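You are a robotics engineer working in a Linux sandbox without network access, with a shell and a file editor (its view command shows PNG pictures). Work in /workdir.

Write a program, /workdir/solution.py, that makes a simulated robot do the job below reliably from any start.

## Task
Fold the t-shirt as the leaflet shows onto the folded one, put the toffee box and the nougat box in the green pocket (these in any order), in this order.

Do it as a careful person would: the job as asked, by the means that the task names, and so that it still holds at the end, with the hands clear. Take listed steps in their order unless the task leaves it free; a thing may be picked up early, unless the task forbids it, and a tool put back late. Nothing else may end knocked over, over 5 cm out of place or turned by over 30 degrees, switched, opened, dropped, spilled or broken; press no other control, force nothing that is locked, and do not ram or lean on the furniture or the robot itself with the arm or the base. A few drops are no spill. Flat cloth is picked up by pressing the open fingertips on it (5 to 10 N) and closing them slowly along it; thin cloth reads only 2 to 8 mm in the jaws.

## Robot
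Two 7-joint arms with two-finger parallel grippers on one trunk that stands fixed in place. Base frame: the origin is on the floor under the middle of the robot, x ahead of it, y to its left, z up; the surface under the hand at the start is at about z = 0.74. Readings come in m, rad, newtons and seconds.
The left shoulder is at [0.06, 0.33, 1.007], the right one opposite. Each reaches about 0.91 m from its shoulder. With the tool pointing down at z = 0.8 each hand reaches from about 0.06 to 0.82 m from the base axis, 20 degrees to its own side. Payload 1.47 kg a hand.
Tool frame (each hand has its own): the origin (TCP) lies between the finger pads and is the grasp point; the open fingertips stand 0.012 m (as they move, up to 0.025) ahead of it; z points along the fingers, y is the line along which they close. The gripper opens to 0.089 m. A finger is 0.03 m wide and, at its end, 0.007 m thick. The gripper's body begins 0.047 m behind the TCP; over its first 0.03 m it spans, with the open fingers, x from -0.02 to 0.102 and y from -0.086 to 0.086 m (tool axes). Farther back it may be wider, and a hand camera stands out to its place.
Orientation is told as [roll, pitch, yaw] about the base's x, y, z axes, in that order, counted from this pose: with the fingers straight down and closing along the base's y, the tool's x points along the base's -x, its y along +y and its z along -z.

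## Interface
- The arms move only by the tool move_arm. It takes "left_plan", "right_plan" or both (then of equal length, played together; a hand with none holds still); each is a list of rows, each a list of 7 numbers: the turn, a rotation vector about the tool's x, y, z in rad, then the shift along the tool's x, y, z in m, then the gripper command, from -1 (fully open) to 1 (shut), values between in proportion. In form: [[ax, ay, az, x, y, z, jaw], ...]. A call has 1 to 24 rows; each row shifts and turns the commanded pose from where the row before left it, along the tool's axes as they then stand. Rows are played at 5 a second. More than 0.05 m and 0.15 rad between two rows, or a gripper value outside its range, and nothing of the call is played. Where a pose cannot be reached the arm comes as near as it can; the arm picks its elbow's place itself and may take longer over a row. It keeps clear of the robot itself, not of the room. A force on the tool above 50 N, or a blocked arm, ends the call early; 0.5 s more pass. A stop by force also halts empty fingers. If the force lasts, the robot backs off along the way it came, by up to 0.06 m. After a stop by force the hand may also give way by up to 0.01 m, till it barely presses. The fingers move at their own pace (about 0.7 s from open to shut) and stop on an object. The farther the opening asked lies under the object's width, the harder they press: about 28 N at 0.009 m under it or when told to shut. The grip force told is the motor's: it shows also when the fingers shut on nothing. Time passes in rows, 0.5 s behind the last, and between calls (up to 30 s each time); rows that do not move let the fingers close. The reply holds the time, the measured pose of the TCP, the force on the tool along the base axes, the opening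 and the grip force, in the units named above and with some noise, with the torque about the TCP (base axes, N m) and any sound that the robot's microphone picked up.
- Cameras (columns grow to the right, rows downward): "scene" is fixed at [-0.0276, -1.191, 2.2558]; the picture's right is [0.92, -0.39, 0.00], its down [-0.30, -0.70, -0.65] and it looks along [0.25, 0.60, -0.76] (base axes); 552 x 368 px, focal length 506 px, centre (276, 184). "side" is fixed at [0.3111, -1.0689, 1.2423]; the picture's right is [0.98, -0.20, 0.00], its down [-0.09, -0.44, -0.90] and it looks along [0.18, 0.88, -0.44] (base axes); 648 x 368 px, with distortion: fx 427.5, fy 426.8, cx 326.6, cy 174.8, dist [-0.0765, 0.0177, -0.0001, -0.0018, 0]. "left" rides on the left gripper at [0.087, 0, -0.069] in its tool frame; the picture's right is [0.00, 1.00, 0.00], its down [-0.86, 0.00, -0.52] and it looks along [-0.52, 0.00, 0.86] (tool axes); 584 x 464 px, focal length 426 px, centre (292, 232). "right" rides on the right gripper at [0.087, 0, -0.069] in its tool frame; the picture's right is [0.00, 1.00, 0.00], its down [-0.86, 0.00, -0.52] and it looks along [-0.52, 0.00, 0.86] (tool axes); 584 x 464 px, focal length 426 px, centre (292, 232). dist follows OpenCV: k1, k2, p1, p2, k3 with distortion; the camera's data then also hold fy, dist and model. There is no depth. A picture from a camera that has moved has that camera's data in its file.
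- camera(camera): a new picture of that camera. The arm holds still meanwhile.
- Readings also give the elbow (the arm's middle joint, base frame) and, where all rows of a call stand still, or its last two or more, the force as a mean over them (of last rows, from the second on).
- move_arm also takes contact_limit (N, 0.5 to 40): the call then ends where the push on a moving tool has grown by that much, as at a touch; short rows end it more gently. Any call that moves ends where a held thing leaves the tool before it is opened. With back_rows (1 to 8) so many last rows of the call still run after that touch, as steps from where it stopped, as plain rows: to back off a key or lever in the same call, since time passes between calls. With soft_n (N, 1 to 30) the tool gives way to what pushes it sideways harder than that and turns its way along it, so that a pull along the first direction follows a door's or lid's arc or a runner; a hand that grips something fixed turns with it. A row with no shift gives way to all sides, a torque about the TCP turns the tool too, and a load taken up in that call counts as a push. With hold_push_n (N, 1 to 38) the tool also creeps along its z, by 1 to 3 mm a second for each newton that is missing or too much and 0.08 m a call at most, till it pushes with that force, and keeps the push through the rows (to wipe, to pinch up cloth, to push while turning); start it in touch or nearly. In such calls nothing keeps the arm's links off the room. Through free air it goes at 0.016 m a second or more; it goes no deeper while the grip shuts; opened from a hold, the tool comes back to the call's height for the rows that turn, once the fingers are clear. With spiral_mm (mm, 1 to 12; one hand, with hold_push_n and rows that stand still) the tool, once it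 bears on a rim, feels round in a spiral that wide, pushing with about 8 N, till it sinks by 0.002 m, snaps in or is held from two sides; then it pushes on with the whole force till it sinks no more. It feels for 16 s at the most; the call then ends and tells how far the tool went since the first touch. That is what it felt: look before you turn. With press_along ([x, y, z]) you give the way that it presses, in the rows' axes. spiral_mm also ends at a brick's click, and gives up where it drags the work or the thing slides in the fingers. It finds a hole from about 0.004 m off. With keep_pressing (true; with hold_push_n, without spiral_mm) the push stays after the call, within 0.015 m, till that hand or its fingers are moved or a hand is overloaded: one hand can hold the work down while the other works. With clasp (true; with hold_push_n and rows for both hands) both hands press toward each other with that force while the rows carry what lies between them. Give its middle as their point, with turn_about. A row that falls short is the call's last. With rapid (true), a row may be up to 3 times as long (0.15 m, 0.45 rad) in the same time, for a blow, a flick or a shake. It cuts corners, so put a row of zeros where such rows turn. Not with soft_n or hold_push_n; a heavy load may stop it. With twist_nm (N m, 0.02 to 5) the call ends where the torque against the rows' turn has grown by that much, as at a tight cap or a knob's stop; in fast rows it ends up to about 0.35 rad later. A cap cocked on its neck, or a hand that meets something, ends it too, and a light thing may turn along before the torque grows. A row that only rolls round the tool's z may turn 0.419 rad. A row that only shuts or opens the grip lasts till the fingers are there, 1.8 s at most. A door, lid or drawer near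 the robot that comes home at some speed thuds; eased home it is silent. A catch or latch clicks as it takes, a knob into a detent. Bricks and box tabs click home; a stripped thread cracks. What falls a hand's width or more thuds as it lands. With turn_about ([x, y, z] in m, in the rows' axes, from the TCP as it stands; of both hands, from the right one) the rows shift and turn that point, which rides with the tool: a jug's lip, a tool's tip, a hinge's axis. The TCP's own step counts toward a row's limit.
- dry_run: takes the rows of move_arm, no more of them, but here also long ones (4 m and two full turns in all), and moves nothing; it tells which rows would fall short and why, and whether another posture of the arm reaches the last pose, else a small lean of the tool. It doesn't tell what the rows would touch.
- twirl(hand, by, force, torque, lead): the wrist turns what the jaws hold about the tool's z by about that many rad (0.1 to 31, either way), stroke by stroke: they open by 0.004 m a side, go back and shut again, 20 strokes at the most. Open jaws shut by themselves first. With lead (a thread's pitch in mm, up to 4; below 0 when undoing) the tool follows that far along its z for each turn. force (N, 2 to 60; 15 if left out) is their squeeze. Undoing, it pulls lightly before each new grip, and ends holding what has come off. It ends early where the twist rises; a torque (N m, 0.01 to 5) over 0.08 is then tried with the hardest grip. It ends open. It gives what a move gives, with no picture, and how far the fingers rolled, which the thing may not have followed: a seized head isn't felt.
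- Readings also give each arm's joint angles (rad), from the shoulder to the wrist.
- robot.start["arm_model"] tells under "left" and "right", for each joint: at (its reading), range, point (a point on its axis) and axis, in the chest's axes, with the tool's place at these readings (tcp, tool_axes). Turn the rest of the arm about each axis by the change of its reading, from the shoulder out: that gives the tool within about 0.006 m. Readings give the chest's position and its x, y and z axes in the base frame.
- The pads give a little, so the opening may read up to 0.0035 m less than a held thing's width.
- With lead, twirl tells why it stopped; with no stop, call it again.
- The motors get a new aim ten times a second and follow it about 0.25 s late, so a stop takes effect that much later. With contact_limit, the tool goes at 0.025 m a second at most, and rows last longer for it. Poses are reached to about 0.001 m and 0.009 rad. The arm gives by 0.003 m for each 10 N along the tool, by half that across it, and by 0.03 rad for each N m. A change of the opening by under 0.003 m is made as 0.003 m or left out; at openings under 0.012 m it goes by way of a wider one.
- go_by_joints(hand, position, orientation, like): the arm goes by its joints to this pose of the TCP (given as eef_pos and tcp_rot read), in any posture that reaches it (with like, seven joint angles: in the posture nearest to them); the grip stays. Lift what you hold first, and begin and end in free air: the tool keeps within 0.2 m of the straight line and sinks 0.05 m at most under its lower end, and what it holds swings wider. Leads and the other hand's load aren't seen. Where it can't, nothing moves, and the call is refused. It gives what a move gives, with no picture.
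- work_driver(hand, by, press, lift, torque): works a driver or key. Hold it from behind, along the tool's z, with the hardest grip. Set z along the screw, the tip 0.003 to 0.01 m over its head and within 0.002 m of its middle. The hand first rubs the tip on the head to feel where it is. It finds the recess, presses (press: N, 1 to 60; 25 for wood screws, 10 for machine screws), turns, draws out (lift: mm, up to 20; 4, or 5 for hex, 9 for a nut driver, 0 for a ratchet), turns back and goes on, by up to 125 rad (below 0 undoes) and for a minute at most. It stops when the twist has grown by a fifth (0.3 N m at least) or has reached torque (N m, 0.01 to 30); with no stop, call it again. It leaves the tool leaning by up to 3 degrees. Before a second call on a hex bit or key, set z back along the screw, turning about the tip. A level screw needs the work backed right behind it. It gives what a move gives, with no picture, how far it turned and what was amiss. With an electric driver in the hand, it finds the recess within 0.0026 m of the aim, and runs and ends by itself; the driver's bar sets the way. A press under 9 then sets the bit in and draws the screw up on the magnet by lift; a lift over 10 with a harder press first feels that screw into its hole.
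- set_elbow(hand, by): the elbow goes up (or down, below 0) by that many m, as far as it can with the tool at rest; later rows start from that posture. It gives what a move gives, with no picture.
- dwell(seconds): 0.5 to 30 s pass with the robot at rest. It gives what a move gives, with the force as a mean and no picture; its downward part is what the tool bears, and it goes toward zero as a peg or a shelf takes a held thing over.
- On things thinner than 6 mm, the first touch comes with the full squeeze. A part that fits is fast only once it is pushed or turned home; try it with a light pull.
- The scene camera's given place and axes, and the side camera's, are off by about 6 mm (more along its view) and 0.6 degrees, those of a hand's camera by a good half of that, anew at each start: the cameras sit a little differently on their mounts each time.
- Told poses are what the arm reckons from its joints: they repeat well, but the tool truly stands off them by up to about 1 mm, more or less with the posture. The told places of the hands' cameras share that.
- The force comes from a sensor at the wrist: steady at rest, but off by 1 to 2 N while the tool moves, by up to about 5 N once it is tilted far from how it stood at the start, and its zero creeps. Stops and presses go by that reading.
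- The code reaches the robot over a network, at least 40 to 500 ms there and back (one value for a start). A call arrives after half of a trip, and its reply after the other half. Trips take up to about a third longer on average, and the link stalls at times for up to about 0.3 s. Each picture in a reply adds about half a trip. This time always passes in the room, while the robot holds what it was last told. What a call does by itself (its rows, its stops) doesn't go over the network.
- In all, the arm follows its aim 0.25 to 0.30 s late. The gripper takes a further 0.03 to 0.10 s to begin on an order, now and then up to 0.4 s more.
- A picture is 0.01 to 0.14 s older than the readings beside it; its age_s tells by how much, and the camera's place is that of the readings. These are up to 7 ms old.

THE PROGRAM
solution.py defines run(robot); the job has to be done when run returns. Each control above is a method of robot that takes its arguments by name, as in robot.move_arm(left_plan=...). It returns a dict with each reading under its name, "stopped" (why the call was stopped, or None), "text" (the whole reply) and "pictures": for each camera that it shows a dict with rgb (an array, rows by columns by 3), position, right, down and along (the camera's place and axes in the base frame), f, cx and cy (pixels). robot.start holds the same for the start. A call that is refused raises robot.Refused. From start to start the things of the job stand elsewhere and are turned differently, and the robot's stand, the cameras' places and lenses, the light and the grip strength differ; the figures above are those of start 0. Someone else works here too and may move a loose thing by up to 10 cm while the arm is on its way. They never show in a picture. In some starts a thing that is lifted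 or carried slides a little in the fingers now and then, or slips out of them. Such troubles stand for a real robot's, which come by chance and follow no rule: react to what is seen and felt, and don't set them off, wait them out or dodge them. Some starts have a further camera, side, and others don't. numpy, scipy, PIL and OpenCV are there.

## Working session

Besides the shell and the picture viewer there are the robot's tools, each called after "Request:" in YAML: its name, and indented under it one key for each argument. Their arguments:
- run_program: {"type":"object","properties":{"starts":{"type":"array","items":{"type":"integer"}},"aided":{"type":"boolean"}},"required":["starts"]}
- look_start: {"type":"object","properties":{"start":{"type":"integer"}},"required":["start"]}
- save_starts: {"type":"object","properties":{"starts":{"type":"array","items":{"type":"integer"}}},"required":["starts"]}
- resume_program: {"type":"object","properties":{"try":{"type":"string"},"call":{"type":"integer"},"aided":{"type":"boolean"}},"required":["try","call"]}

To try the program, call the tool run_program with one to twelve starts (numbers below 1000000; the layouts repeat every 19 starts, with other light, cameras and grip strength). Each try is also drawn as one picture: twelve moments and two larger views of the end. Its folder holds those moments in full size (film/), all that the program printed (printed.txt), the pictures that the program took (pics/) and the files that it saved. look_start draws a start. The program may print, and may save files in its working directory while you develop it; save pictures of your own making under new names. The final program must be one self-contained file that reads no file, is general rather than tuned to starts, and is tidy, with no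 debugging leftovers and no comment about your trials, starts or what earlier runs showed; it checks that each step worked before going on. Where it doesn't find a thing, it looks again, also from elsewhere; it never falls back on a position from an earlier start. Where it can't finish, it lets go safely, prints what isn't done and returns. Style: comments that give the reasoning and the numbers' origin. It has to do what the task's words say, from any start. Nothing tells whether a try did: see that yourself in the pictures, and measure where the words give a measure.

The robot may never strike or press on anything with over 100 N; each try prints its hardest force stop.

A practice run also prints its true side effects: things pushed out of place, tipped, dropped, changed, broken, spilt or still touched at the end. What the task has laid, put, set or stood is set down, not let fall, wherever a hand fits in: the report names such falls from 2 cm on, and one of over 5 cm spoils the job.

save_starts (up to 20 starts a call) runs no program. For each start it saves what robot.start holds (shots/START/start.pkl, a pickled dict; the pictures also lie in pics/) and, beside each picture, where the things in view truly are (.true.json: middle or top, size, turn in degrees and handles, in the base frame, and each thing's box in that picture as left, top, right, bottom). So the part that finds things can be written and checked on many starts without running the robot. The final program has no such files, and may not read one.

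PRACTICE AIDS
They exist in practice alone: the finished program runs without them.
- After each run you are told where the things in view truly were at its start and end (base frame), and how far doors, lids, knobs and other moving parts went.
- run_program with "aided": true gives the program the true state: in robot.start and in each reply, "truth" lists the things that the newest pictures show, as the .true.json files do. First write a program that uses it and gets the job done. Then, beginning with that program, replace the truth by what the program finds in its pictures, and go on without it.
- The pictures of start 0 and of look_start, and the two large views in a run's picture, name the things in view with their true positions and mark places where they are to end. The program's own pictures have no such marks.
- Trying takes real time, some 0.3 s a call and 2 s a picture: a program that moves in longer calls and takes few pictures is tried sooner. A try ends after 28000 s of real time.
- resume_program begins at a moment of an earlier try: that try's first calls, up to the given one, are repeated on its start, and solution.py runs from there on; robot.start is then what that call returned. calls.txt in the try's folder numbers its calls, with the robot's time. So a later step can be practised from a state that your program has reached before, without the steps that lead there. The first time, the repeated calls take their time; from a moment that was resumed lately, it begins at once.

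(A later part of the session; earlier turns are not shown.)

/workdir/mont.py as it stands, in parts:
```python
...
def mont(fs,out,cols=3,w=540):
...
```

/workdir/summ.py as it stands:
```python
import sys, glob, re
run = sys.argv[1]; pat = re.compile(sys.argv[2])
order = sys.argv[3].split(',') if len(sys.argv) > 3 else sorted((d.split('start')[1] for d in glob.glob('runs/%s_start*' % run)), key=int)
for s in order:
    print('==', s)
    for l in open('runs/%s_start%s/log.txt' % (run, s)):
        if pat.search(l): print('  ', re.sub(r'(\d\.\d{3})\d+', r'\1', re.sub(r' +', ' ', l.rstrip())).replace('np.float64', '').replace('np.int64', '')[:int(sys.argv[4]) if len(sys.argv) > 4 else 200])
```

```bash
cd /workdir && cat lg.py; for s in 15; do sed -n '/^pocket/,$p' runs/021_start$s/log.txt | grep -v "TEXT" | sed -E "s/ clear .*q \[[^]]*\]//; s/np.float64\(([^)]*)\)/\1/g; s/array\(//g" | cut -c1-200 | sed -n '1,75p'; done
```

```text
import sys,re
for l in open(sys.argv[1]):
    l=re.sub(r'(\d\.\d{3})\d+', r'\1', re.sub(r' +', ' ', l.rstrip())).replace('np.float64','').replace('[ ','[').replace('. ',' ').replace('-0 ','0 ')
    l=re.sub(r'^(\w{0,5})\w*:(\d+)<\S+',r'\1:\2',l)
    if len(sys.argv)<3 or re.search(sys.argv[2],l): print(l[:190])
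pocket [([ 0.551, -0.515]), 0.24007408320903778, 0.06779345124959946, 84.97591400146484)]
TRUTH pocket {'name': 'green pocket', 'top': [0.55, -0.513, 0.744], 'size': [0.24, 0.068], 'yaw': -95.0}
find_pocket:748<stow_boxes:900 r t 211.5 [ 0.501 -0.512  1.   ] err [-0. -1. -0.] F [0.5, 0.5, -0.1] gap 0.0886 0.1 
look_down:381<find_pocket:750 r t 214.5 [ 0.551 -0.566  0.942] err [ 0. -0. -0.] F [0.4, 0.5, 0.0] gap 0.0886 0.2 
pocket [([ 0.549, -0.51 ]), 0.2401554137468338, 0.06779412925243378, 84.86363983154297)]
TRUTH pocket {'name': 'green pocket', 'top': [0.55, -0.513, 0.744], 'size': [0.24, 0.068], 'yaw': -95.0}
find_pocket:762<stow_boxes:900 r t 217.8 [ 0.449 -0.502  1.   ] err [-0. -1. -0.] F [0.7, -0.2, 0.1] gap 0.0886 0.0 
make_room:798<find_box:807 r t 218.7 [ 0.42 -0.5   1.  ] err [-0. -0. -0.] F [0.3, -0.2, 0.4] gap 0.0886 0.1 
make_room:799<find_box:807 r t 220.1 [ 0.42 -0.5   1.  ] err [0. 0. 0.] F [0.2, -0.2, 0.2] gap 0.0886 0.0 
look_down:381<find_box:808 l t 221.7 [0.41  0.299 1.112] err [-0. -1.  0.] F [-0.1, 1.0, 1.0] gap 0.0889 0.0 
survey (0.46, 0.3) [([0.426, 0.218]), 0.075, 0.042)]
make_room:798<take_box:830 l t 223.7 [0.42 0.5  1.  ] err [-0. -0.  0.] F [0.0, 0.7, 0.9] gap 0.0889 0.0 
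make_room:799<take_box:830 l t 225.4 [0.421 0.5   1.   ] err [0. 0. 0.] F [0.0, 0.2, 0.4] gap 0.0889 0.0 
take_box:835<stow_boxes:906 r t 229.8 [0.424 0.217 0.817] err [-3. -0. -0.] F [0.0, 0.0, 0.1] gap 0.0886 0.0 
hover right [0.426 0.218] 188.7461919784546 0 0 [([0.433, 0.22 ]), 0.078, 0.038, 9)]
TRUTH boxes [('toffee', [0.43, 0.218, 0.751], -171.0), ('nougat', [0.343, 0.15, 0.75], -100.0)]
take_box:851<stow_boxes:906 r t 231.4 [0.434 0.221 0.778] err [1. 0. 1.] F [0.0, 0.0, 0.3] gap 0.0655 0.1 
take_box:852<stow_boxes:906 r t 233.3 [0.433 0.22  0.747] err [0. 0. 0.] F [0.0, 0.1, 0.3] gap 0.0655 0.1 
take_box:855<stow_boxes:906 r t 234.7 [0.433 0.22  0.748] err [0. 0. 1.] F [0.1, 0.2, 0.3] gap 0.036 28.4 
take_box:858<stow_boxes:906 r t 235.7 [0.433 0.22  0.794] err [0. 0. 1.] F [0.0, -0.2, -0.4] gap 0.036 28.3 
stow_boxes:912<run:937 r t 237.9 [ 0.494 -0.026  0.794] err [-57. 480.   1.] F [0.0, 0.1, 0.1] gap 0.0 22.9 stopped in row 9 (right hand): the held thing left the tool; the commanded pose is now the
MISHAP the arm was stopped in row 9 (right hand): the held thing left the tool; the commanded pose is now the measured one
let_go:195<stow_boxes:919 l t 239.2 [0.42 0.5  1.  ] err [-1. -0. -0.] F [0.1, 0.6, 0.4] gap 0.0889 0.0 
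let_go:195<stow_boxes:919 r t 239.2 [ 0.493 -0.026  0.793] err [-0. -0. -1.] F [-0.2, 0.1, 0.2] gap 0.0301 0.0 
let_go:200<stow_boxes:919 r t 240.2 [ 0.493 -0.027  0.844] err [-1. -1. -0.] F [0.0, 0.2, 0.3] gap 0.0301 0.1 
let_go:201<stow_boxes:919 r t 241.4 [ 0.443 -0.061  0.964] err [-1. -0. -0.] F [0.1, 0.2, 0.3] gap 0.0301 0.1 
look_down:381<find_box:808 r t 243.3 [ 0.444 -0.026  1.112] err [0. 0. 0.] F [0.0, 0.1, -0.1] gap 0.0889 0.0 
survey [ 0.494 -0.026] [([0.477, 0.045]), 0.074, 0.041)]
take_box:835<stow_boxes:906 r t 245.8 [0.477 0.045 0.817] err [0. 1. 0.] F [0.4, 0.0, 0.6] gap 0.0889 0.0 
hover right [0.477 0.045] 153.43495178222656 0 0 [([0.477, 0.042]), 0.08, 0.038, 154)]
TRUTH boxes [('toffee', [0.473, 0.043, 0.751], 154.0), ('nougat', [0.343, 0.15, 0.75], -100.0)]
take_box:851<stow_boxes:906 r t 247.4 [0.477 0.043 0.777] err [-0.  0. -0.] F [0.3, 0.0, 0.2] gap 0.0655 0.0 
take_box:852<stow_boxes:906 r t 249.3 [0.477 0.042 0.747] err [-0. -0. -0.] F [0.1, 0.0, 0.1] gap 0.0655 0.1 
take_box:855<stow_boxes:906 r t 250.7 [0.477 0.042 0.747] err [-0. -0. -0.] F [0.2, 0.3, 0.4] gap 0.036 27.3 
take_box:858<stow_boxes:906 r t 251.8 [0.477 0.042 0.792] err [-0. -0. -1.] F [0.1, 0.2, -0.6] gap 0.036 27.7 
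stow_boxes:912<run:937 r t 254.2 [ 0.551 -0.246  0.793] err [  6. 324.  -0.] F [0.2, 0.3, 0.3] gap 0.0 22.5 stopped in row 10 (right hand): the held thing left the tool; the commanded pose is now th
MISHAP the arm was stopped in row 10 (right hand): the held thing left the tool; the commanded pose is now the measured one
let_go:195<stow_boxes:919 l t 255.5 [0.42 0.5  1.  ] err [-0. -0. -0.] F [-0.4, 0.7, 0.4] gap 0.0889 0.0 
let_go:195<stow_boxes:919 r t 255.5 [ 0.551 -0.246  0.793] err [0. 0. 0.] F [0.3, -0.2, 0.3] gap 0.0301 0.1 
let_go:200<stow_boxes:919 r t 256.5 [ 0.55  -0.247  0.842] err [-1. -0. -0.] F [0.3, -0.1, 0.2] gap 0.0301 0.1 
let_go:201<stow_boxes:919 r t 257.9 [ 0.492 -0.256  0.963] err [0. 0. 1.] F [0.5, -0.1, 0.5] gap 0.0301 0.1 
look_down:381<find_box:808 r t 260.7 [ 0.502 -0.247  1.112] err [ 1. -0. -0.] F [0.0, 0.2, 0.4] gap 0.0889 0.1 
survey [ 0.551 -0.246] [([ 0.535, -0.175]), 0.075, 0.04)]
take_box:835<stow_boxes:906 r t 263.8 [ 0.535 -0.174  0.817] err [0. 0. 0.] F [0.3, 0.0, 0.6] gap 0.0889 0.1 
hover right [ 0.535 -0.175] 110.69547271728516 0 0 []
TRUTH boxes [('toffee', [0.532, -0.176, 0.751], 111.0), ('nougat', [0.343, 0.15, 0.75], -100.0)]
MISHAP the box is no longer there
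let_go:195<stow_boxes:919 l t 264.9 [0.42 0.5  1.  ] err [-1. -0. -0.] F [-0.1, 1.0, 0.2] gap 0.0889 0.0 
let_go:195<stow_boxes:919 r t 264.9 [ 0.535 -0.175  0.817] err [-0. -0. -0.] F [0.1, 0.0, 0.5] gap 0.0889 0.1 
let_go:200<stow_boxes:919 r t 265.9 [ 0.536 -0.175  0.867] err [ 0. -0. -0.] F [0.1, -0.2, 0.4] gap 0.0889 0.0 
let_go:201<stow_boxes:919 r t 267.3 [ 0.479 -0.194  0.988] err [ 1. -0.  1.] F [0.7, -0.2, 0.7] gap 0.0889 0.1 
look_down:381<find_box:808 r t 269.7 [ 0.485 -0.174  1.112] err [-0.  0. -0.] F [0.0, 0.2, 0.3] gap 0.0889 0.1 
survey [ 0.535 -0.175] [([ 0.536, -0.175]), 0.074, 0.04)]
take_box:835<stow_boxes:906 r t 272.8 [ 0.536 -0.175  0.817] err [ 0. -0. -0.] F [0.4, 0.0, 0.4] gap 0.0889 0.0 
hover right [ 0.536 -0.175] 110.55604553222656 0 0 [([ 0.536, -0.184]), 0.068, 0.037, 110)]
TRUTH boxes [('toffee', [0.532, -0.176, 0.751], 111.0), ('nougat', [0.343, 0.15, 0.75], -100.0)]
take_box:851<stow_boxes:906 r t 274.4 [ 0.536 -0.184  0.777] err [-0. -0.  0.] F [0.3, -0.3, 0.5] gap 0.0655 0.0 
take_box:852<stow_boxes:906 r t 276.3 [ 0.536 -0.184  0.747] err [-0. -0. -0.] F [0.2, 0.0, 0.5] gap 0.0655 0.0 
take_box:855<stow_boxes:906 r t 278.1 [ 0.536 -0.184  0.747] err [-0. -0. -0.] F [0.1, -0.3, 0.6] gap 0.0 23.1 
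MISHAP the grip missed the box
let_go:195<stow_boxes:919 l t 279.3 [0.42 0.5  1.  ] err [-0. -0. -0.] F [0.1, 0.4, 0.3] gap 0.0889 0.1 
let_go:195<stow_boxes:919 r t 279.3 [ 0.536 -0.184  0.747] err [-0. -0. -0.] F [0.3, -0.3, 0.4] gap 0.0301 0.0 
let_go:200<stow_boxes:919 r t 280.4 [ 0.536 -0.184  0.797] err [-1.  0.  0.] F [0.3, -0.3, 0.4] gap 0.0301 0.1 
let_go:201<stow_boxes:919 r t 281.6 [ 0.479 -0.202  0.917] err [ 0. -0. -0.] F [0.2, -0.4, 0.6] gap 0.0301 0.1 
look_down:381<find_box:808 r t 284.4 [ 0.487 -0.184  1.113] err [ 0. -0.  0.] F [0.1, -0.2, 0.4] gap 0.0889 0.0 
survey [ 0.536 -0.184] [([ 0.622, -0.127]), 0.074, 0.043)]
take_box:835<stow_boxes:906 r t 287.9 [ 0.621 -0.127  0.816] err [-1.  0. -1.] F [0.2, 0.3, 0.9] gap 0.0889 0.0 
hover right [ 0.622 -0.127] 109.65386390686035 0 0 []
TRUTH boxes [('toffee', [0.619, -0.129, 0.751], 110.0), ('nougat', [0.343, 0.15, 0.75], -100.0)]
MISHAP the box is no longer there
let_go:195<stow_boxes:919 l t 288.9 [0.42 0.5  1.  ] err [-0. -0. -0.] F [0.0, 0.5, 0.5] gap 0.0889 0.1 
let_go:195<stow_boxes:919 r t 288.9 [ 0.621 -0.127  0.817] err [-1.  0. -0.] F [0.3, -0.3, 0.5] gap 0.0889 0.1 
let_go:200<stow_boxes:919 r t 290.1 [ 0.621 -0.127  0.867] err [-1.  0. -0.] F [0.1, -0.2, 0.6] gap 0.0889 0.1 
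let_go:201<stow_boxes:919 r t 291.4 [ 0.566 -0.148  0.987] err [ 0. -0. -0.] F [0.4, -0.3, 0.0] gap 0.0889 0.0 
look_down:381<find_box:808 r t 294.0 [ 0.572 -0.128  1.112] err [ 1. -1. -0.] F [0.1, 0.0, 0.6] gap 0.0889 0.0 
```

```bash
cd /workdir && ls runs/021_start15/pics | grep png | tail -22 | tr '\n' ' '; cat mont.py
```

```text
145_right.png 156_right.png 158_right.png 163_right.png 166_right.png 174_right.png 177_right.png 182_right.png 184_right.png 190_right.png 192_right.png 197_right.png 199_right.png 205_right.png 207_right.png 212_right.png 215_right.png 220_right.png 222_right.png 227_right.png 230_right.png 242_right.png import sys,cv2,glob,numpy as np,os
def mont(fs,out,cols=3,w=540):
    ims=[]
    for f in fs:
        im=cv2.imread(f) if isinstance(f,str) else f
        h=int(w*.8); s=min(w/im.shape[1],h/im.shape[0]); im=cv2.resize(im,None,fx=s,fy=s,interpolation=cv2.INTER_AREA if s<1 else cv2.INTER_CUBIC)
        c=np.zeros((h,w,3),np.uint8); c[:im.shape[0],:im.shape[1]]=im[:h,:w]
        if isinstance(f,str): cv2.putText(c,os.path.basename(f)[:-4],(3,16),0,.55,(0,255,255),2)
        ims.append(c)
    while len(ims)%cols: ims.append(ims[0]*0)
    cv2.imwrite(out,np.vstack([np.hstack(ims[i:i+cols]) for i in range(0,len(ims),cols)]))
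if __name__=='__main__':
    d=sorted(glob.glob('/workdir/runs/'+sys.argv[1]+'*'))[-1]
    pats=sys.argv[4:] or ['*']
    fs=[f for p in pats for f in sorted(glob.glob(d+'/pics/'+p+'.png')) if not os.path.basename(f).startswith('000')]
    mont(fs,'/workdir/v/a.png',int(sys.argv[2]),int(sys.argv[3]))
```

```bash
cd /workdir && python3 - <<'E'
from mont import mont
d='runs/021_start15/pics/'
mont([d+n+'_right.png' for n in ('156','158','163','166','174','177','182','184')],'v/a.png',4,380)
E
```

```text
(no output)
```

View /workdir/v/a.png

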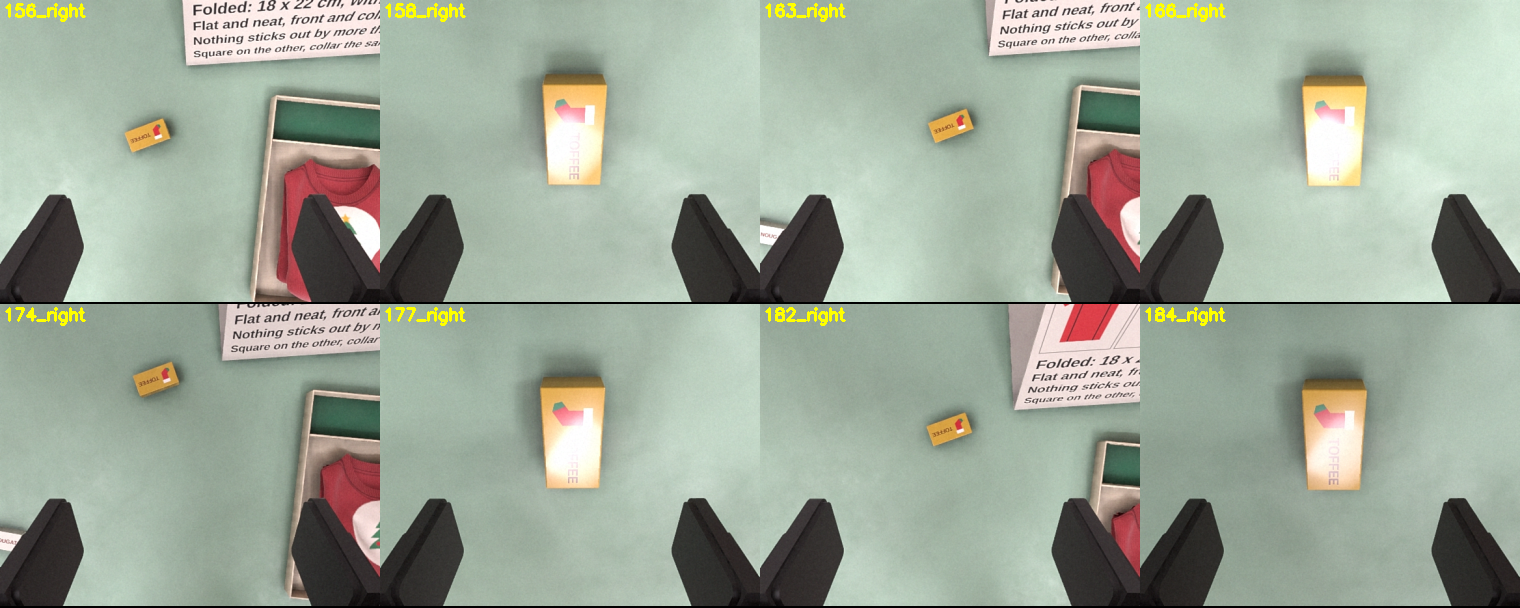

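```bash
cd /workdir && ls runs/021_start15/pics | tail -4; cat runs/021_start15/pics/158_right.json | head -c 700; echo; sed -n '150,160p' runs/021_start15/calls.txt | cut -c1-150; cat tb2.py; for s in 0 13 2 18 1; do echo == $s; sed -n '/^pocket/,$p' runs/021_start$s/log.txt | grep -E "^(survey|hover|TRUTH boxes|MISHAP|set down|stowed)" | sed -E "s/np.float64\(([^)]*)\)/\1/g; s/array\(//g; s/([0-9]\.[0-9]{3})[0-9]+/\1/g; s/the commanded pose.*//" | cut -c1-130 | head -34; done
```

```text
230_right.json
230_right.png
242_right.json
242_right.png
{"position": [0.5659, -0.2552, 0.9111], "right": [-0.9348, -0.3551, -0.0025], "down": [-0.3054, 0.8002, 0.5164], "along": [-0.1813, 0.4834, -0.8564], "f": 426.4, "cx": 292.0, "cy": 232.0, "age_s": 0.04}
150 297.1 s move_arm
151 297.2 s camera
152 298.1 s move_arm
153 299.2 s move_arm
154 300.5 s move_arm
155 303.2 s move_arm
156 303.2 s camera
157 306.4 s move_arm
158 306.5 s camera
159 307.5 s move_arm
160 308.7 s move_arm
import vis,glob,time
src=open('solution.py').read(); exec(src)
class P: pass
pk=P(); pk.centre=np.array([.552,-.508]); pk.u=unit(95.4); pk.v=unit(185.4)
for f in ['runs/014_start5/snap_stowed.png']+sorted(glob.glob('runs/014_start5/pics/1*.png')):
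    t=time.time(); b=boxes_in(vis.loadpic(f),pk); print(f[-14:],[(x.centre,round(x.long,3),round(x.short,3),lies_in(x,pk)) for x in b],round(time.time()-t,2))
== 0
survey (0.46, 0.3) [([0.468, 0.379]), 0.081, 0.033), ([0.331, 0.275]), 0.075, 0.04)]
hover left [0.331 0.275] 202.380 0 0 [([0.331, 0.277]), 0.078, 0.038, 22)]
TRUTH boxes [('toffee', [0.327, 0.28, 0.751], 23.0), ('nougat', [0.463, 0.385, 0.75], 177.0)]
MISHAP the arm was stopped in row 9 (left hand): the held thing left the tool; 
survey [0.481 0.02 ] [([0.468, 0.043]), 0.073, 0.039)]
hover right [0.468 0.043] 203.498 0 0 [([0.465, 0.041]), 0.079, 0.038, 23)]
TRUTH boxes [('toffee', [0.468, 0.039, 0.751], 23.0), ('nougat', [0.463, 0.385, 0.75], 177.0)]
set down right short by 0.006 stopped in row 6 (right hand): the force on the tool changed by as muc
stowed [(-0.057, -0.001, 0.075, 0.040)]
TRUTH boxes [('toffee', [0.546, -0.547, 0.755], -84.0), ('nougat', [0.463, 0.385, 0.75], 177.0)]
survey (0.46, 0.3) [([0.468, 0.38 ]), 0.081, 0.034)]
hover left [0.468 0.38 ] 176.009 0 0 [([0.464, 0.381]), 0.081, 0.032, 176)]
TRUTH boxes [('toffee', [0.546, -0.547, 0.755], -84.0), ('nougat', [0.463, 0.385, 0.75], 177.0)]
set down left short by 0.001 stopped in row 7 (left hand): the force on the tool changed by as much
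survey [0.48  0.019] [([0.479, 0.024]), 0.081, 0.033)]
hover right [0.479 0.024] 176.987 0 0 [([0.476, 0.023]), 0.084, 0.033, 176)]
TRUTH boxes [('toffee', [0.546, -0.547, 0.755], -84.0), ('nougat', [0.479, 0.02, 0.75], 176.0)]
set down right short by 0.000 stopped in row 6 (right hand): the force on the tool changed by as muc
stowed [(-0.057, -0.000, 0.075, 0.040), (0.050, 0.003, 0.082, 0.033)]
TRUTH boxes [('toffee', [0.544, -0.547, 0.755], -84.0), ('nougat', [0.531, -0.442, 0.754], 96.0)]
== 13
survey (0.46, 0.3) [([0.402, 0.3  ]), 0.072, 0.039)]
hover left [0.402 0.3  ] 254.744 0 0 [([0.404, 0.298]), 0.078, 0.038, 75)]
TRUTH boxes [('toffee', [0.403, 0.303, 0.751], -105.0), ('nougat', [0.674, 0.319, 0.75], -43.0)]
MISHAP the grip missed the box
survey [0.404 0.298] [([0.395, 0.377]), 0.073, 0.038)]
hover left [0.395 0.377] 252.897 0 0 [([0.397, 0.376]), 0.078, 0.038, 73)]
TRUTH boxes [('toffee', [0.396, 0.382, 0.751], -107.0), ('nougat', [0.674, 0.319, 0.75], -43.0)]
MISHAP the arm was stopped in row 11 (left hand): the held thing left the tool; 
survey [0.481 0.02 ] [([0.475, 0.046]), 0.075, 0.04)]
hover right [0.475 0.046] 253.300 0 0 [([0.478, 0.044]), 0.081, 0.039, 73)]
TRUTH boxes [('toffee', [0.478, 0.048, 0.751], -106.0), ('nougat', [0.674, 0.319, 0.75], -43.0)]
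set down right short by 0.003 stopped in row 6 (right hand): the force on the tool changed by as muc
stowed [(-0.066, 0.001, 0.076, 0.042)]
TRUTH boxes [('toffee', [0.636, -0.578, 0.755], 75.0), ('nougat', [0.674, 0.319, 0.75], -43.0)]
survey (0.46, 0.3) []
survey (0.64, 0.3) [([0.672, 0.316]), 0.08, 0.033)]
hover left [0.672 0.316] 136.847 0 0 [([0.669, 0.321]), 0.08, 0.032, 137)]
TRUTH boxes [('toffee', [0.636, -0.578, 0.755], 75.0), ('nougat', [0.674, 0.319, 0.75], -43.0)]
MISHAP the arm was stopped in row 10 (left hand): the held thing left the tool; 
survey [0.506 0.061] [([0.542, 0.116]), 0.081, 0.034)]
hover right [0.542 0.116] 135.0 0 0 [([0.542, 0.12 ]), 0.084, 0.033, 135)]
TRUTH boxes [('toffee', [0.636, -0.578, 0.755], 75.0), ('nougat', [0.545, 0.117, 0.75], -44.0)]
MISHAP the arm was stopped in row 12 (right hand): the held thing left the tool; 
survey [ 0.652 -0.187] [([ 0.628, -0.135]), 0.082, 0.034)]
hover right [ 0.628 -0.135] 101.888 0 0 [([ 0.63, -0.13]), 0.085, 0.034, 102)]
TRUTH boxes [('toffee', [0.636, -0.578, 0.755], 75.0), ('nougat', [0.631, -0.134, 0.75], -78.0)]
set down right short by 0.002 stopped in row 6 (right hand): the force on the tool changed by as muc
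stowed [(0.040, 0.003, 0.083, 0.035), (-0.066, 0.003, 0.076, 0.042)]
TRUTH boxes [('toffee', [0.635, -0.578, 0.755], 75.0), ('nougat', [0.661, -0.476, 0.754], -105.0)]
== 2
survey (0.46, 0.3) [([0.574, 0.391]), 0.08, 0.035), ([0.391, 0.419]), 0.061, 0.04)]
hover left [0.574 0.391] 127.874 0 0 [([0.57 , 0.395]), 0.08, 0.032, 128)]
TRUTH boxes [('toffee', [0.385, 0.421, 0.751], 1.0), ('nougat', [0.572, 0.394, 0.75], 129.0)]
MISHAP the arm was stopped in row 12 (left hand): the held thing left the tool; 
survey [0.479 0.021] [([0.491, 0.066]), 0.082, 0.034)]
hover right [0.491 0.066] 127.568 0 0 [([0.49, 0.07]), 0.083, 0.033, 128)]
TRUTH boxes [('toffee', [0.385, 0.421, 0.751], 1.0), ('nougat', [0.492, 0.066, 0.75], 128.0)]
set down right short by 0.004 stopped in row 6 (right hand): the force on the tool changed by as muc
stowed [(-0.063, 0.002, 0.082, 0.033)]
TRUTH boxes [('toffee', [0.385, 0.421, 0.751], 1.0), ('nougat', [0.53, -0.425, 0.754], 87.0)]
survey (0.46, 0.3) [([0.388, 0.419]), 0.072, 0.04)]
hover left [0.388 0.419] 180.0 0 0 [([0.386, 0.421]), 0.078, 0.036, 180)]
TRUTH boxes [('toffee', [0.385, 0.421, 0.751], 1.0), ('nougat', [0.53, -0.425, 0.754], 87.0)]
set down left short by 0.000 stopped in row 7 (left hand): the force on the tool changed by as much
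survey [0.48 0.02] [([0.477, 0.019]), 0.073, 0.039)]
hover right [0.477 0.019] 180.0 0 0 [([0.476, 0.02 ]), 0.08, 0.038, 180)]
TRUTH boxes [('toffee', [0.478, 0.02, 0.751], 0.0), ('nougat', [0.53, -0.425, 0.754], 87.0)]
MISHAP the arm was stopped in row 11 (right hand): the held thing left the tool; 
stowed [(-0.064, 0.001, 0.083, 0.033)]
TRUTH boxes [('toffee', [0.521, -0.101, 0.751], -60.0), ('nougat', [0.53, -0.425, 0.754], 87.0)]
survey [ 0.533 -0.134] [([ 0.52 , -0.101]), 0.074, 0.04)]
hover right [ 0.52  -0.101] 120.256 0 0 [([ 0.52 , -0.098]), 0.081, 0.038, 120)]
TRUTH boxes [('toffee', [0.521, -0.101, 0.751], -60.0), ('nougat', [0.53, -0.425, 0.754], 87.0)]
MISHAP the grip missed the box
survey [ 0.52  -0.098] [([ 0.565, -0.133]), 0.075, 0.04)]
hover right [ 0.565 -0.133] 119.744 0 0 []
TRUTH boxes [('toffee', [0.566, -0.132, 0.751], -60.0), ('nougat', [0.53, -0.425, 0.754], 87.0)]
MISHAP the box is no longer there
stowed [(-0.064, 0.002, 0.082, 0.033)]
TRUTH boxes [('toffee', [0.566, -0.132, 0.751], -60.0), ('nougat', [0.53, -0.425, 0.754], 87.0)]
survey [ 0.565 -0.133] [([ 0.565, -0.133]), 0.074, 0.04)]
hover right [ 0.565 -0.133] 119.744 0 0 []
TRUTH boxes [('toffee', [0.566, -0.132, 0.751], -60.0), ('nougat', [0.53, -0.425, 0.754], 87.0)]
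MISHAP the box is no longer there
== 18
survey (0.46, 0.3) [([0.584, 0.468]), 0.079, 0.044), ([0.52 , 0.328]), 0.083, 0.034)]
hover left [0.52  0.328] 207.645 0 0 [([0.517, 0.33 ]), 0.085, 0.034, 28)]
TRUTH boxes [('toffee', [0.58, 0.473, 0.751], -167.0), ('nougat', [0.516, 0.333, 0.75], 28.0)]
MISHAP the grip missed the box
survey [0.517 0.33 ] [([0.593, 0.26 ]), 0.082, 0.035), ([0.584, 0.469]), 0.076, 0.043)]
hover left [0.593 0.26 ] 209.197 0 0 [([0.59 , 0.263]), 0.084, 0.034, 29)]
TRUTH boxes [('toffee', [0.58, 0.473, 0.751], -167.0), ('nougat', [0.589, 0.267, 0.75], 29.0)]
set down left short by 0.000 stopped in row 7 (left hand): the force on the tool changed by as much
survey [0.48 0.02] [([0.482, 0.015]), 0.081, 0.033)]
hover right [0.482 0.015] 208.739 0 0 [([0.483, 0.016]), 0.081, 0.032, 29)]
TRUTH boxes [('toffee', [0.58, 0.473, 0.751], -167.0), ('nougat', [0.482, 0.021, 0.75], 29.0)]
set down right short by -0.000 stopped in row 6 (right hand): the force on the tool changed by as muc
stowed [(-0.066, 0.001, 0.081, 0.033)]
TRUTH boxes [('toffee', [0.58, 0.473, 0.751], -167.0), ('nougat', [0.694, -0.401, 0.754], -89.0)]
survey (0.46, 0.3) [([0.584, 0.468]), 0.079, 0.044)]
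hover left [0.584 0.468] 192.874 0 0 [([0.581, 0.47 ]), 0.083, 0.04, 13)]
TRUTH boxes [('toffee', [0.58, 0.473, 0.751], -167.0), ('nougat', [0.694, -0.401, 0.754], -89.0)]
set down left short by -0.000 stopped in row 7 (left hand): the force on the tool changed by as much
survey [0.479 0.019] [([0.479, 0.013]), 0.073, 0.04)]
hover right [0.479 0.013] 192.528 0 0 [([0.48 , 0.015]), 0.077, 0.037, 13)]
TRUTH boxes [('toffee', [0.479, 0.019, 0.751], -167.0), ('nougat', [0.694, -0.401, 0.754], -89.0)]
set down right short by 0.003 stopped in row 6 (right hand): the force on the tool changed by as muc
stowed [(-0.066, 0.002, 0.082, 0.033), (0.043, 0.000, 0.074, 0.040)]
TRUTH boxes [('toffee', [0.692, -0.291, 0.755], 92.0), ('nougat', [0.693, -0.4, 0.754], -89.0)]
== 1
survey (0.46, 0.3) [([0.575, 0.369]), 0.077, 0.039)]
hover left [0.575 0.369] 213.231 0 0 [([0.578, 0.368]), 0.079, 0.038, 33)]
TRUTH boxes [('toffee', [0.58, 0.372, 0.751], -148.0), ('nougat', [0.741, 0.452, 0.75], 68.0)]
MISHAP the grip missed the box
survey [0.578 0.369] [([0.735, 0.451]), 0.082, 0.036), ([0.638, 0.335]), 0.073, 0.041)]
hover left [0.638 0.335] 216.869 0 0 [([0.64 , 0.334]), 0.079, 0.038, 37)]
TRUTH boxes [('toffee', [0.641, 0.338, 0.751], -144.0), ('nougat', [0.741, 0.452, 0.75], 68.0)]
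set down left short by 0.001 stopped in row 7 (left hand): the force on the tool changed by as much
survey [0.479 0.02 ] [([0.482, 0.018]), 0.073, 0.04)]
hover right [0.482 0.018] 217.146 0 0 [([0.482, 0.02 ]), 0.078, 0.038, 37)]
TRUTH boxes [('toffee', [0.481, 0.021, 0.751], -143.0), ('nougat', [0.741, 0.452, 0.75], 68.0)]
set down right short by 0.001 stopped in row 6 (right hand): the force on the tool changed by as muc
stowed [(-0.062, -0.000, 0.076, 0.040)]
TRUTH boxes [('toffee', [0.714, -0.395, 0.755], 96.0), ('nougat', [0.741, 0.452, 0.75], 68.0)]
survey (0.46, 0.3) []
survey (0.64, 0.3) [([0.735, 0.45 ]), 0.081, 0.034)]
hover left [0.735 0.45 ] 249.274 0 0 [([0.741, 0.447]), 0.084, 0.033, 69)]
TRUTH boxes [('toffee', [0.714, -0.395, 0.755], 96.0), ('nougat', [0.741, 0.452, 0.75], 68.0)]
set down left short by 0.000 stopped in row 7 (left hand): the force on the tool changed by as much
survey [0.481 0.021] [([0.483, 0.021]), 0.081, 0.033)]
hover right [0.483 0.021] 249.676 0 0 [([0.484, 0.023]), 0.085, 0.033, 70)]
TRUTH boxes [('toffee', [0.714, -0.395, 0.755], 96.0), ('nougat', [0.482, 0.024, 0.75], 69.0)]
set down right short by 0.002 stopped in row 6 (right hand): the force on the tool changed by as muc
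stowed [(-0.061, 0.000, 0.075, 0.040), (0.045, 0.001, 0.082, 0.033)]
TRUTH boxes [('toffee', [0.712, -0.394, 0.755], 97.0), ('nougat', [0.7, -0.289, 0.754], -84.0)]
```

```bash
cd /workdir && python3 snaps.py 021 turned 0.76 0.16 370
```

```text
(no output)
```

View /workdir/v/a.png

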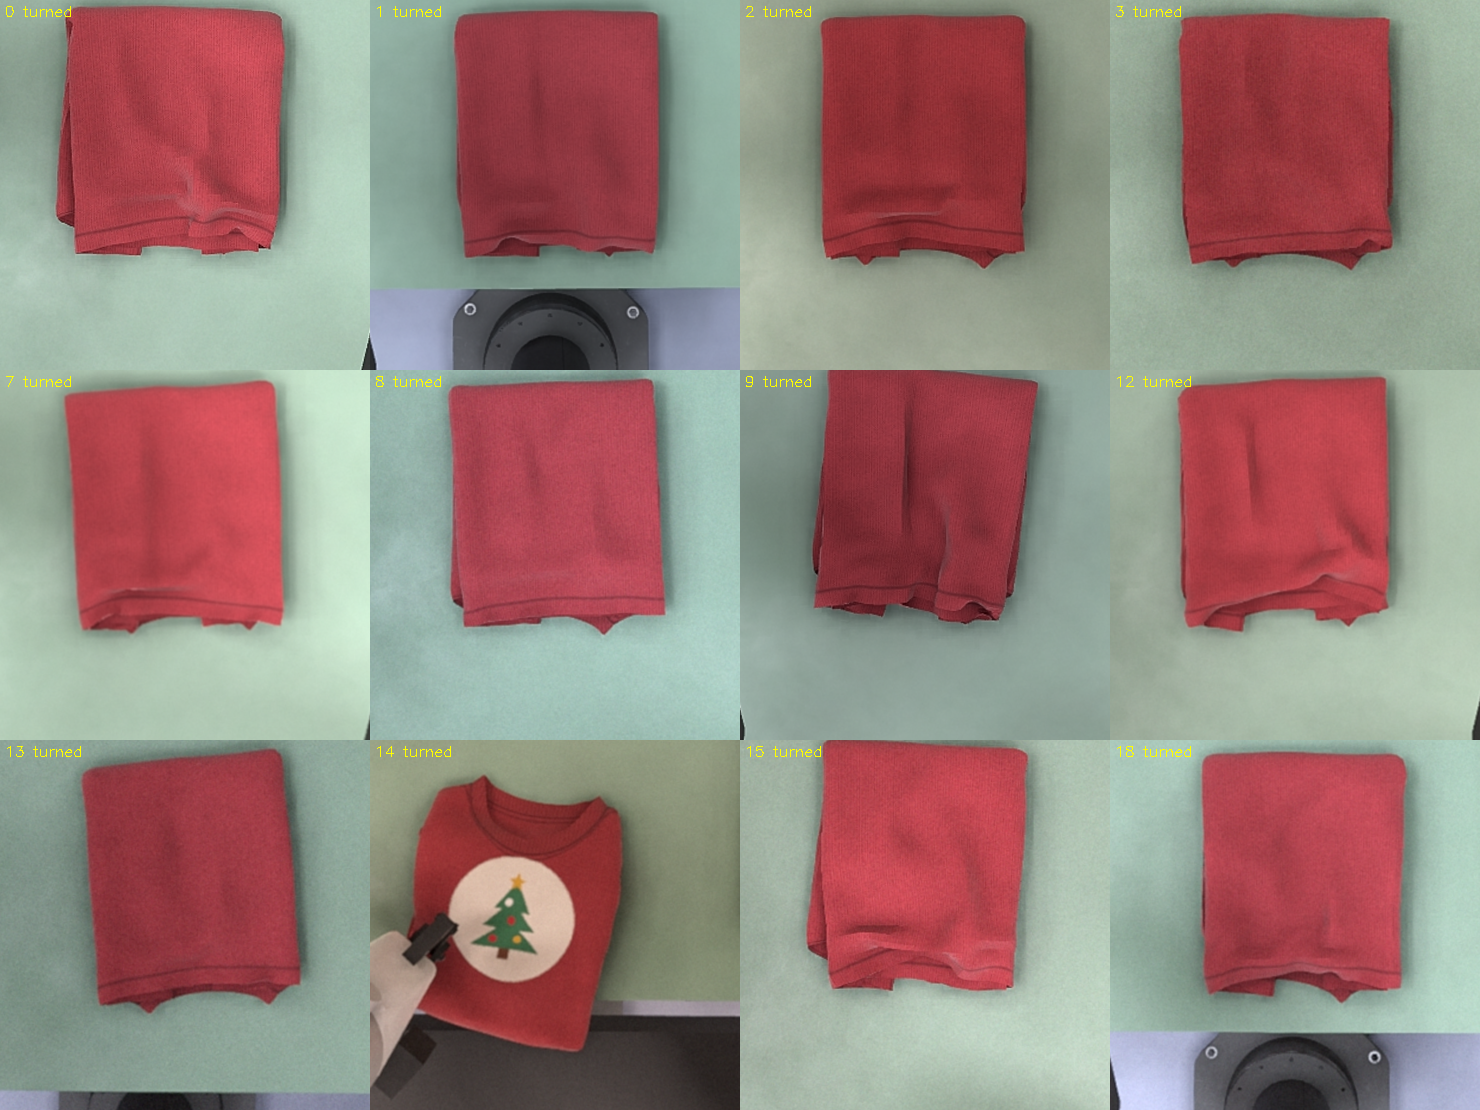

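```bash
cd /workdir && python3 snaps.py 021 hem_to_collar 0.745 0.26 370; python3 summ.py 021 '^(strip|shirt|half)' 0,13,2,12,3,15,7,9,18,1,14,8 150 | sed -E 's/([0-9]\.[0-9]{3})[0-9]+/\1/g'; awk '/^get_ready.*front_up/{f=1} f{print} /^lay/{exit}' runs/021_start14/log.txt > /tmp/l.txt; python3 lg.py /tmp/l.txt | grep -v TEXT | grep -E ' l t |MISHAP|packet' | sed -n '1,32p' | cut -c1-220
```

```text
== 0
   shirt 0.596 [ 0.22 -0.027] width 0.331 top 0.424
   half 0.682 [ 0.222 -0.152] side 0.244 cuff 0.342 0.323
   strip 0.682 [ 0.216 -0.048] widths [0.183, 0.19, 0.188, 0.19, 0.188] max 0.193 len 0.446
== 13
   shirt -0.298 [ 0.314 -0.03 ] width 0.329 top 0.426
   half 0.682 [ 0.318 -0.163] side 0.253 cuff 0.344 0.337
   strip -1.023 [ 0.31 -0.057] widths [0.18, 0.179, 0.175, 0.172, 0.17] max 0.181 len 0.445
== 2
   shirt -0.596 [0.193 0.099] width 0.330 top 0.425
   half 1.363 [ 0.196 -0.061] side 0.252 cuff 0.343 0.331
   strip 0.682 [0.185 0.046] widths [0.175, 0.179, 0.18, 0.176, 0.177] max 0.181 len 0.449
== 12
   shirt -4.246e-16 [ 0.27 -0.073] width 0.330 top 0.423
   half -0.341 [ 0.275 -0.192] side 0.257 cuff 0.344 0.333
   strip -1.363 [ 0.268 -0.084] widths [0.187, 0.186, 0.185, 0.185, 0.181] max 0.189 len 0.443
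== 3
   shirt -0.298 [0.266 0.074] width 0.333 top 0.429
   half -0.341 [ 0.275 -0.076] side 0.269 cuff 0.345 0.326
   strip -1.023 [0.261 0.031] widths [0.181, 0.183, 0.183, 0.184, 0.182] max 0.186 len 0.451
== 15
   shirt 0.298 [ 0.223 -0.079] width 0.331 top 0.426
   half 1.753 [ 0.227 -0.211] side 0.255 cuff 0.347 0.333
   strip 1.363 [ 0.218 -0.108] widths [0.175, 0.178, 0.177, 0.176, 0.173] max 0.180 len 0.447
== 7
   shirt -0.298 [0.286 0. ] width 0.328 top 0.422
   half -1.694 [ 0.288 -0.115] side 0.251 cuff 0.345 0.331
   strip -3.236 [ 0.287 -0.011] widths [0.182, 0.182, 0.178, 0.176, 0.176] max 0.187 len 0.444
== 9
   shirt -1.193 [0.207 0.052] width 0.329 top 0.423
   half -0.341 [ 0.212 -0.093] side 0.251 cuff 0.343 0.332
   strip -2.057 [0.203 0.013] widths [0.184, 0.184, 0.183, 0.181, 0.182] max 0.187 len 0.444
== 18
   shirt 0.899 [0.373 0.094] width 0.329 top 0.423
   half -0.682 [ 0.381 -0.037] side 0.243 cuff 0.327 0.334
   strip -1.704 [0.367 0.066] widths [0.178, 0.176, 0.174, 0.17, 0.165] max 0.180 len 0.446
== 1
   shirt -0.298 [0.369 0.117] width 0.329 top 0.424
   half 0.682 [ 0.375 -0.04 ] side 0.247 cuff 0.335 0.332
   strip 1.302e-14 [0.366 0.062] widths [0.174, 0.175, 0.175, 0.173, 0.169] max 0.176 len 0.443
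== 14
   shirt -0.299 [0.218 0.023] width 0.333 top 0.428
   half -1.363 [ 0.223 -0.11 ] side 0.257 cuff 0.345 0.336
   strip -1.875 [ 0.216 -0.006] widths [0.175, 0.178, 0.177, 0.176, 0.177] max 0.179 len 0.451
== 8
   shirt 0.298 [ 0.268 -0.083] width 0.329 top 0.424
   half 0.347 [ 0.274 -0.215] side 0.249 cuff 0.333 0.329
   strip 0.341 [ 0.262 -0.113] widths [0.175, 0.18, 0.184, 0.181, 0.178] max 0.184 len 0.448
get_r:185 l t 130.1 [0.42 0.35 1.001] err [0 0 1.] F [0.2, -0.3, -0.3] gap 0.088 0.0 clear 0.495 (1,3) ez 1.3 q [-0.2 -0.4 0.1 2.3 0 1.3 -0.1]
get_r:187 l t 135.8 [0.42 0.25 1 ] err [0 0 0.] F [0.1, 0.1, -0.2] gap 0.088 0.1 clear 0.438 (4,4) ez 1.3 q [0.2 -0.4 0 2.2 0 1.3 1.8]
front:615 l t 139.1 [0.581 0.05 0.83 ] err [0 -1 2.] F [0.0, -0.2, -0.6] gap 0.035 0.0 clear 0.035 (5,5) ez 1.21 q [0.3 0.6 0.2 1.5 0 1.2 2 ]
pinch:433 l t 141.5 [0.582 0.052 0.75 ] err [1 1 -0.] F [-0.4, -0.2, 0.5] gap 0.036 0.2 clear 0.037 (5,5) ez 1.19 q [0.3 0.8 0.2 1.5 0 1 2 ]
pinch:435 l t 142.7 [0.581 0.051 0.745] err [0 -1 -6.] F [-0.2, 0.0, 6.0] gap 0.036 0.7 clear 0.036 (5,5) ez 1.18 q [0.3 0.8 0.2 1.5 0 1 2 ]
pinch:440 l t 145.6 [0.581 0.049 0.748] err [1 -2 5.] F [-1.5, -0.7, 7.8] gap 0.005 19.2 clear 0.033 (5,5) ez 1.19 q [0.3 0.8 0.2 1.5 0 1 2 ]
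front:624 l t 147.6 [0.658 0.051 0.753] err [0 0 -2.] F [-0.6, -0.6, 1.0] gap 0.004 17.5 clear 0.036 (5,5) ez 1.19 q [0.4 0.7 0.1 1.6 -0.1 0.6 2.1]
front:625 l t 153.4 [0.228 0.053 0.755] err [0 -1 -2.] F [0.5, -0.5, 0.1] gap 0.003 16.4 clear 0.028 (5,5) ez 1.24 q [3.1 0.6 -1.5 2.9 1.1 0.3 2.1]
front:627 l t 154.8 [0.228 0.054 0.755] err [20 0 -25.] F [-0.1, -0.2, -0.2] gap 0.039 0.1 clear 0.029 (5,5) ez 1.24 q [3.1 0.6 -1.5 2.9 1.1 0.3 2.1]
front:627 l t 155.7 [0.228 0.053 0.755] err [20 -2 -25.] F [0.0, -0.3, -0.3] gap 0.039 0.0 clear 0.028 (5,5) ez 1.23 q [3.1 0.7 -1.5 2.9 1.1 0.3 2.1]
MISHAP the arm was short of its aim
let_g:195 l t 156.7 [0.228 0.053 0.755] err [0 0 0.] F [0.2, -0.3, -0.3] gap 0.050 0.1 clear 0.028 (5,5) ez 1.23 q [3.1 0.7 -1.5 2.9 1.1 0.3 2.1]
let_g:200 l t 157.6 [0.228 0.053 0.755] err [17 -4 -47.] F [0.0, -0.1, -0.1] gap 0.050 0.0 clear 0.028 (5,5) ez 1.24 q [3.1 0.6 -1.5 2.9 1.1 0.3 2.1]
let_g:200 l t 158.4 [0.228 0.053 0.755] err [17 -4 -47.] F [-0.1, -0.3, -0.1] gap 0.050 0.1 clear 0.028 (5,5) ez 1.24 q [3.1 0.6 -1.5 2.9 1.1 0.3 2.1]
let_g:201 l t 159.3 [0.228 0.053 0.755] err [31 -51 -120.] F [-0.2, -0.2, -0.1] gap 0.050 0.2 clear 0.028 (5,5) ez 1.24 q [3.1 0.6 -1.5 2.9 1.1 0.3 2.1]
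let_g:201 l t 160.2 [0.227 0.052 0.756] err [31 -52 -119.] F [0.1, -0.3, -0.1] gap 0.050 0.0 clear 0.028 (5,5) ez 1.23 q [3.1 0.7 -1.5 2.9 1.1 0.4 2.1]
get_r:185 l t 163.9 [0.23 0.053 0.757] err [-190 -197 -243.] F [-0.2, -0.2, -0.1] gap 0.088 0.1 clear 0.116 (4,5) ez 1.23 q [3.1 0.7 -1.5 2.9 1.2 0.4 2 ]
get_r:185 l t 164.8 [0.231 0.054 0.758] err [-189 -196 -242.] F [0.2, -0.4, -0.4] gap 0.088 0.1 clear 0.126 (4,5) ez 1.23 q [3.1 0.7 -1.5 2.9 1.1 0.4 2 ]
get_r:187 l t 170.7 [0.213 0.06 0.727] err [0 0 0.] F [-1.2, -0.7, 6.5] gap 0.088 0.1 clear 0.302 (4,0) ez 1.27 q [2.8 0.5 -1.4 2.8 1 0.4 1.3] stopped (left hand): the force on the tool pass
packet 172.1 [0.269 -0.035] w 0.178 maxw 0.184 maxl 0.231 logo None
TRUTH packet top 0.776 mid [0.26, -0.034, 0.754] [0.348 -0.013 0.744 0.321 -0.061 0.741 0.299 0.018 0.753 0.274 -0.108 0.77 ] [0.367, -0.062, 0.742]
packet -1.6 [0.268 -0.035] w 0.174 maxw 0.187 maxl 0.240 logo None
get_r:185 l t 178.3 [0.424 0.242 1 ] err [4 -8 -0.] F [-0.2, 0.0, 0.0] gap 0.088 0.0 clear 0.416 (5,6) ez 1.27 q [2.5 0.6 -2.4 2.3 0.4 1.3 0.7]
get_r:187 l t 185.1 [0.42 0.249 1 ] err [0 0 0.] F [-0.2, -0.1, -0.2] gap 0.088 0.0 clear 0.440 (5,5) ez 1.3 q [0.2 -0.4 0 2.2 0 1.3 1.8]
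front:615 l t 188.3 [0.365 0.029 0.829] err [-1 1 1.] F [-0.2, 0.3, -0.2] gap 0.035 0.0 clear 0.038 (5,5) ez 1.29 q [0.3 0.1 0.4 2.3 0.2 0.9 2.1]
pinch:433 l t 189.9 [0.365 0.029 0.751] err [-1 1 1.] F [-0.1, 0.1, 0.3] gap 0.036 0.1 clear 0.037 (5,5) ez 1.27 q [0.4 0.3 0.3 2.3 0.1 0.7 2.2]
pinch:435 l t 191.1 [0.364 0.028 0.745] err [-1 0 -5.] F [-0.2, 0.9, 4.7] gap 0.036 0.5 clear 0.036 (5,5) ez 1.27 q [0.4 0.3 0.3 2.3 0.1 0.6 2.2]
pinch:440 l t 194.4 [0.365 0.028 0.747] err [0 -1 4.] F [-1.0, -0.3, 7.3] gap 0.006 20.9 clear 0.035 (5,5) ez 1.27 q [0.4 0.3 0.3 2.3 0.1 0.6 2.1]
MISHAP a hand has no hold on the cloth
let_g:193 l t 195.5 [0.365 0.028 0.748] err [0 -1 8.] F [-0.5, -0.4, 4.0] gap 0.005 18.2 clear 0.035 (5,5) ez 1.27 q [0.4 0.3 0.3 2.3 0.1 0.6 2.1] stopped in row 1 (left hand): the force on 
let_g:195 l t 197.4 [0.365 0.027 0.749] err [0 0 1.] F [0.3, 0.1, -0.4] gap 0.03 0.0 clear 0.035 (5,5) ez 1.27 q [0.4 0.3 0.3 2.3 0.1 0.6 2.1]
let_g:200 l t 198.4 [0.372 0.032 0.796] err [-1 1 -2.] F [-0.3, 0.0, -0.3] gap 0.03 0.0 clear 0.042 (5,5) ez 1.29 q [0.3 0.2 0.3 2.3 0.1 0.8 2.1]
```

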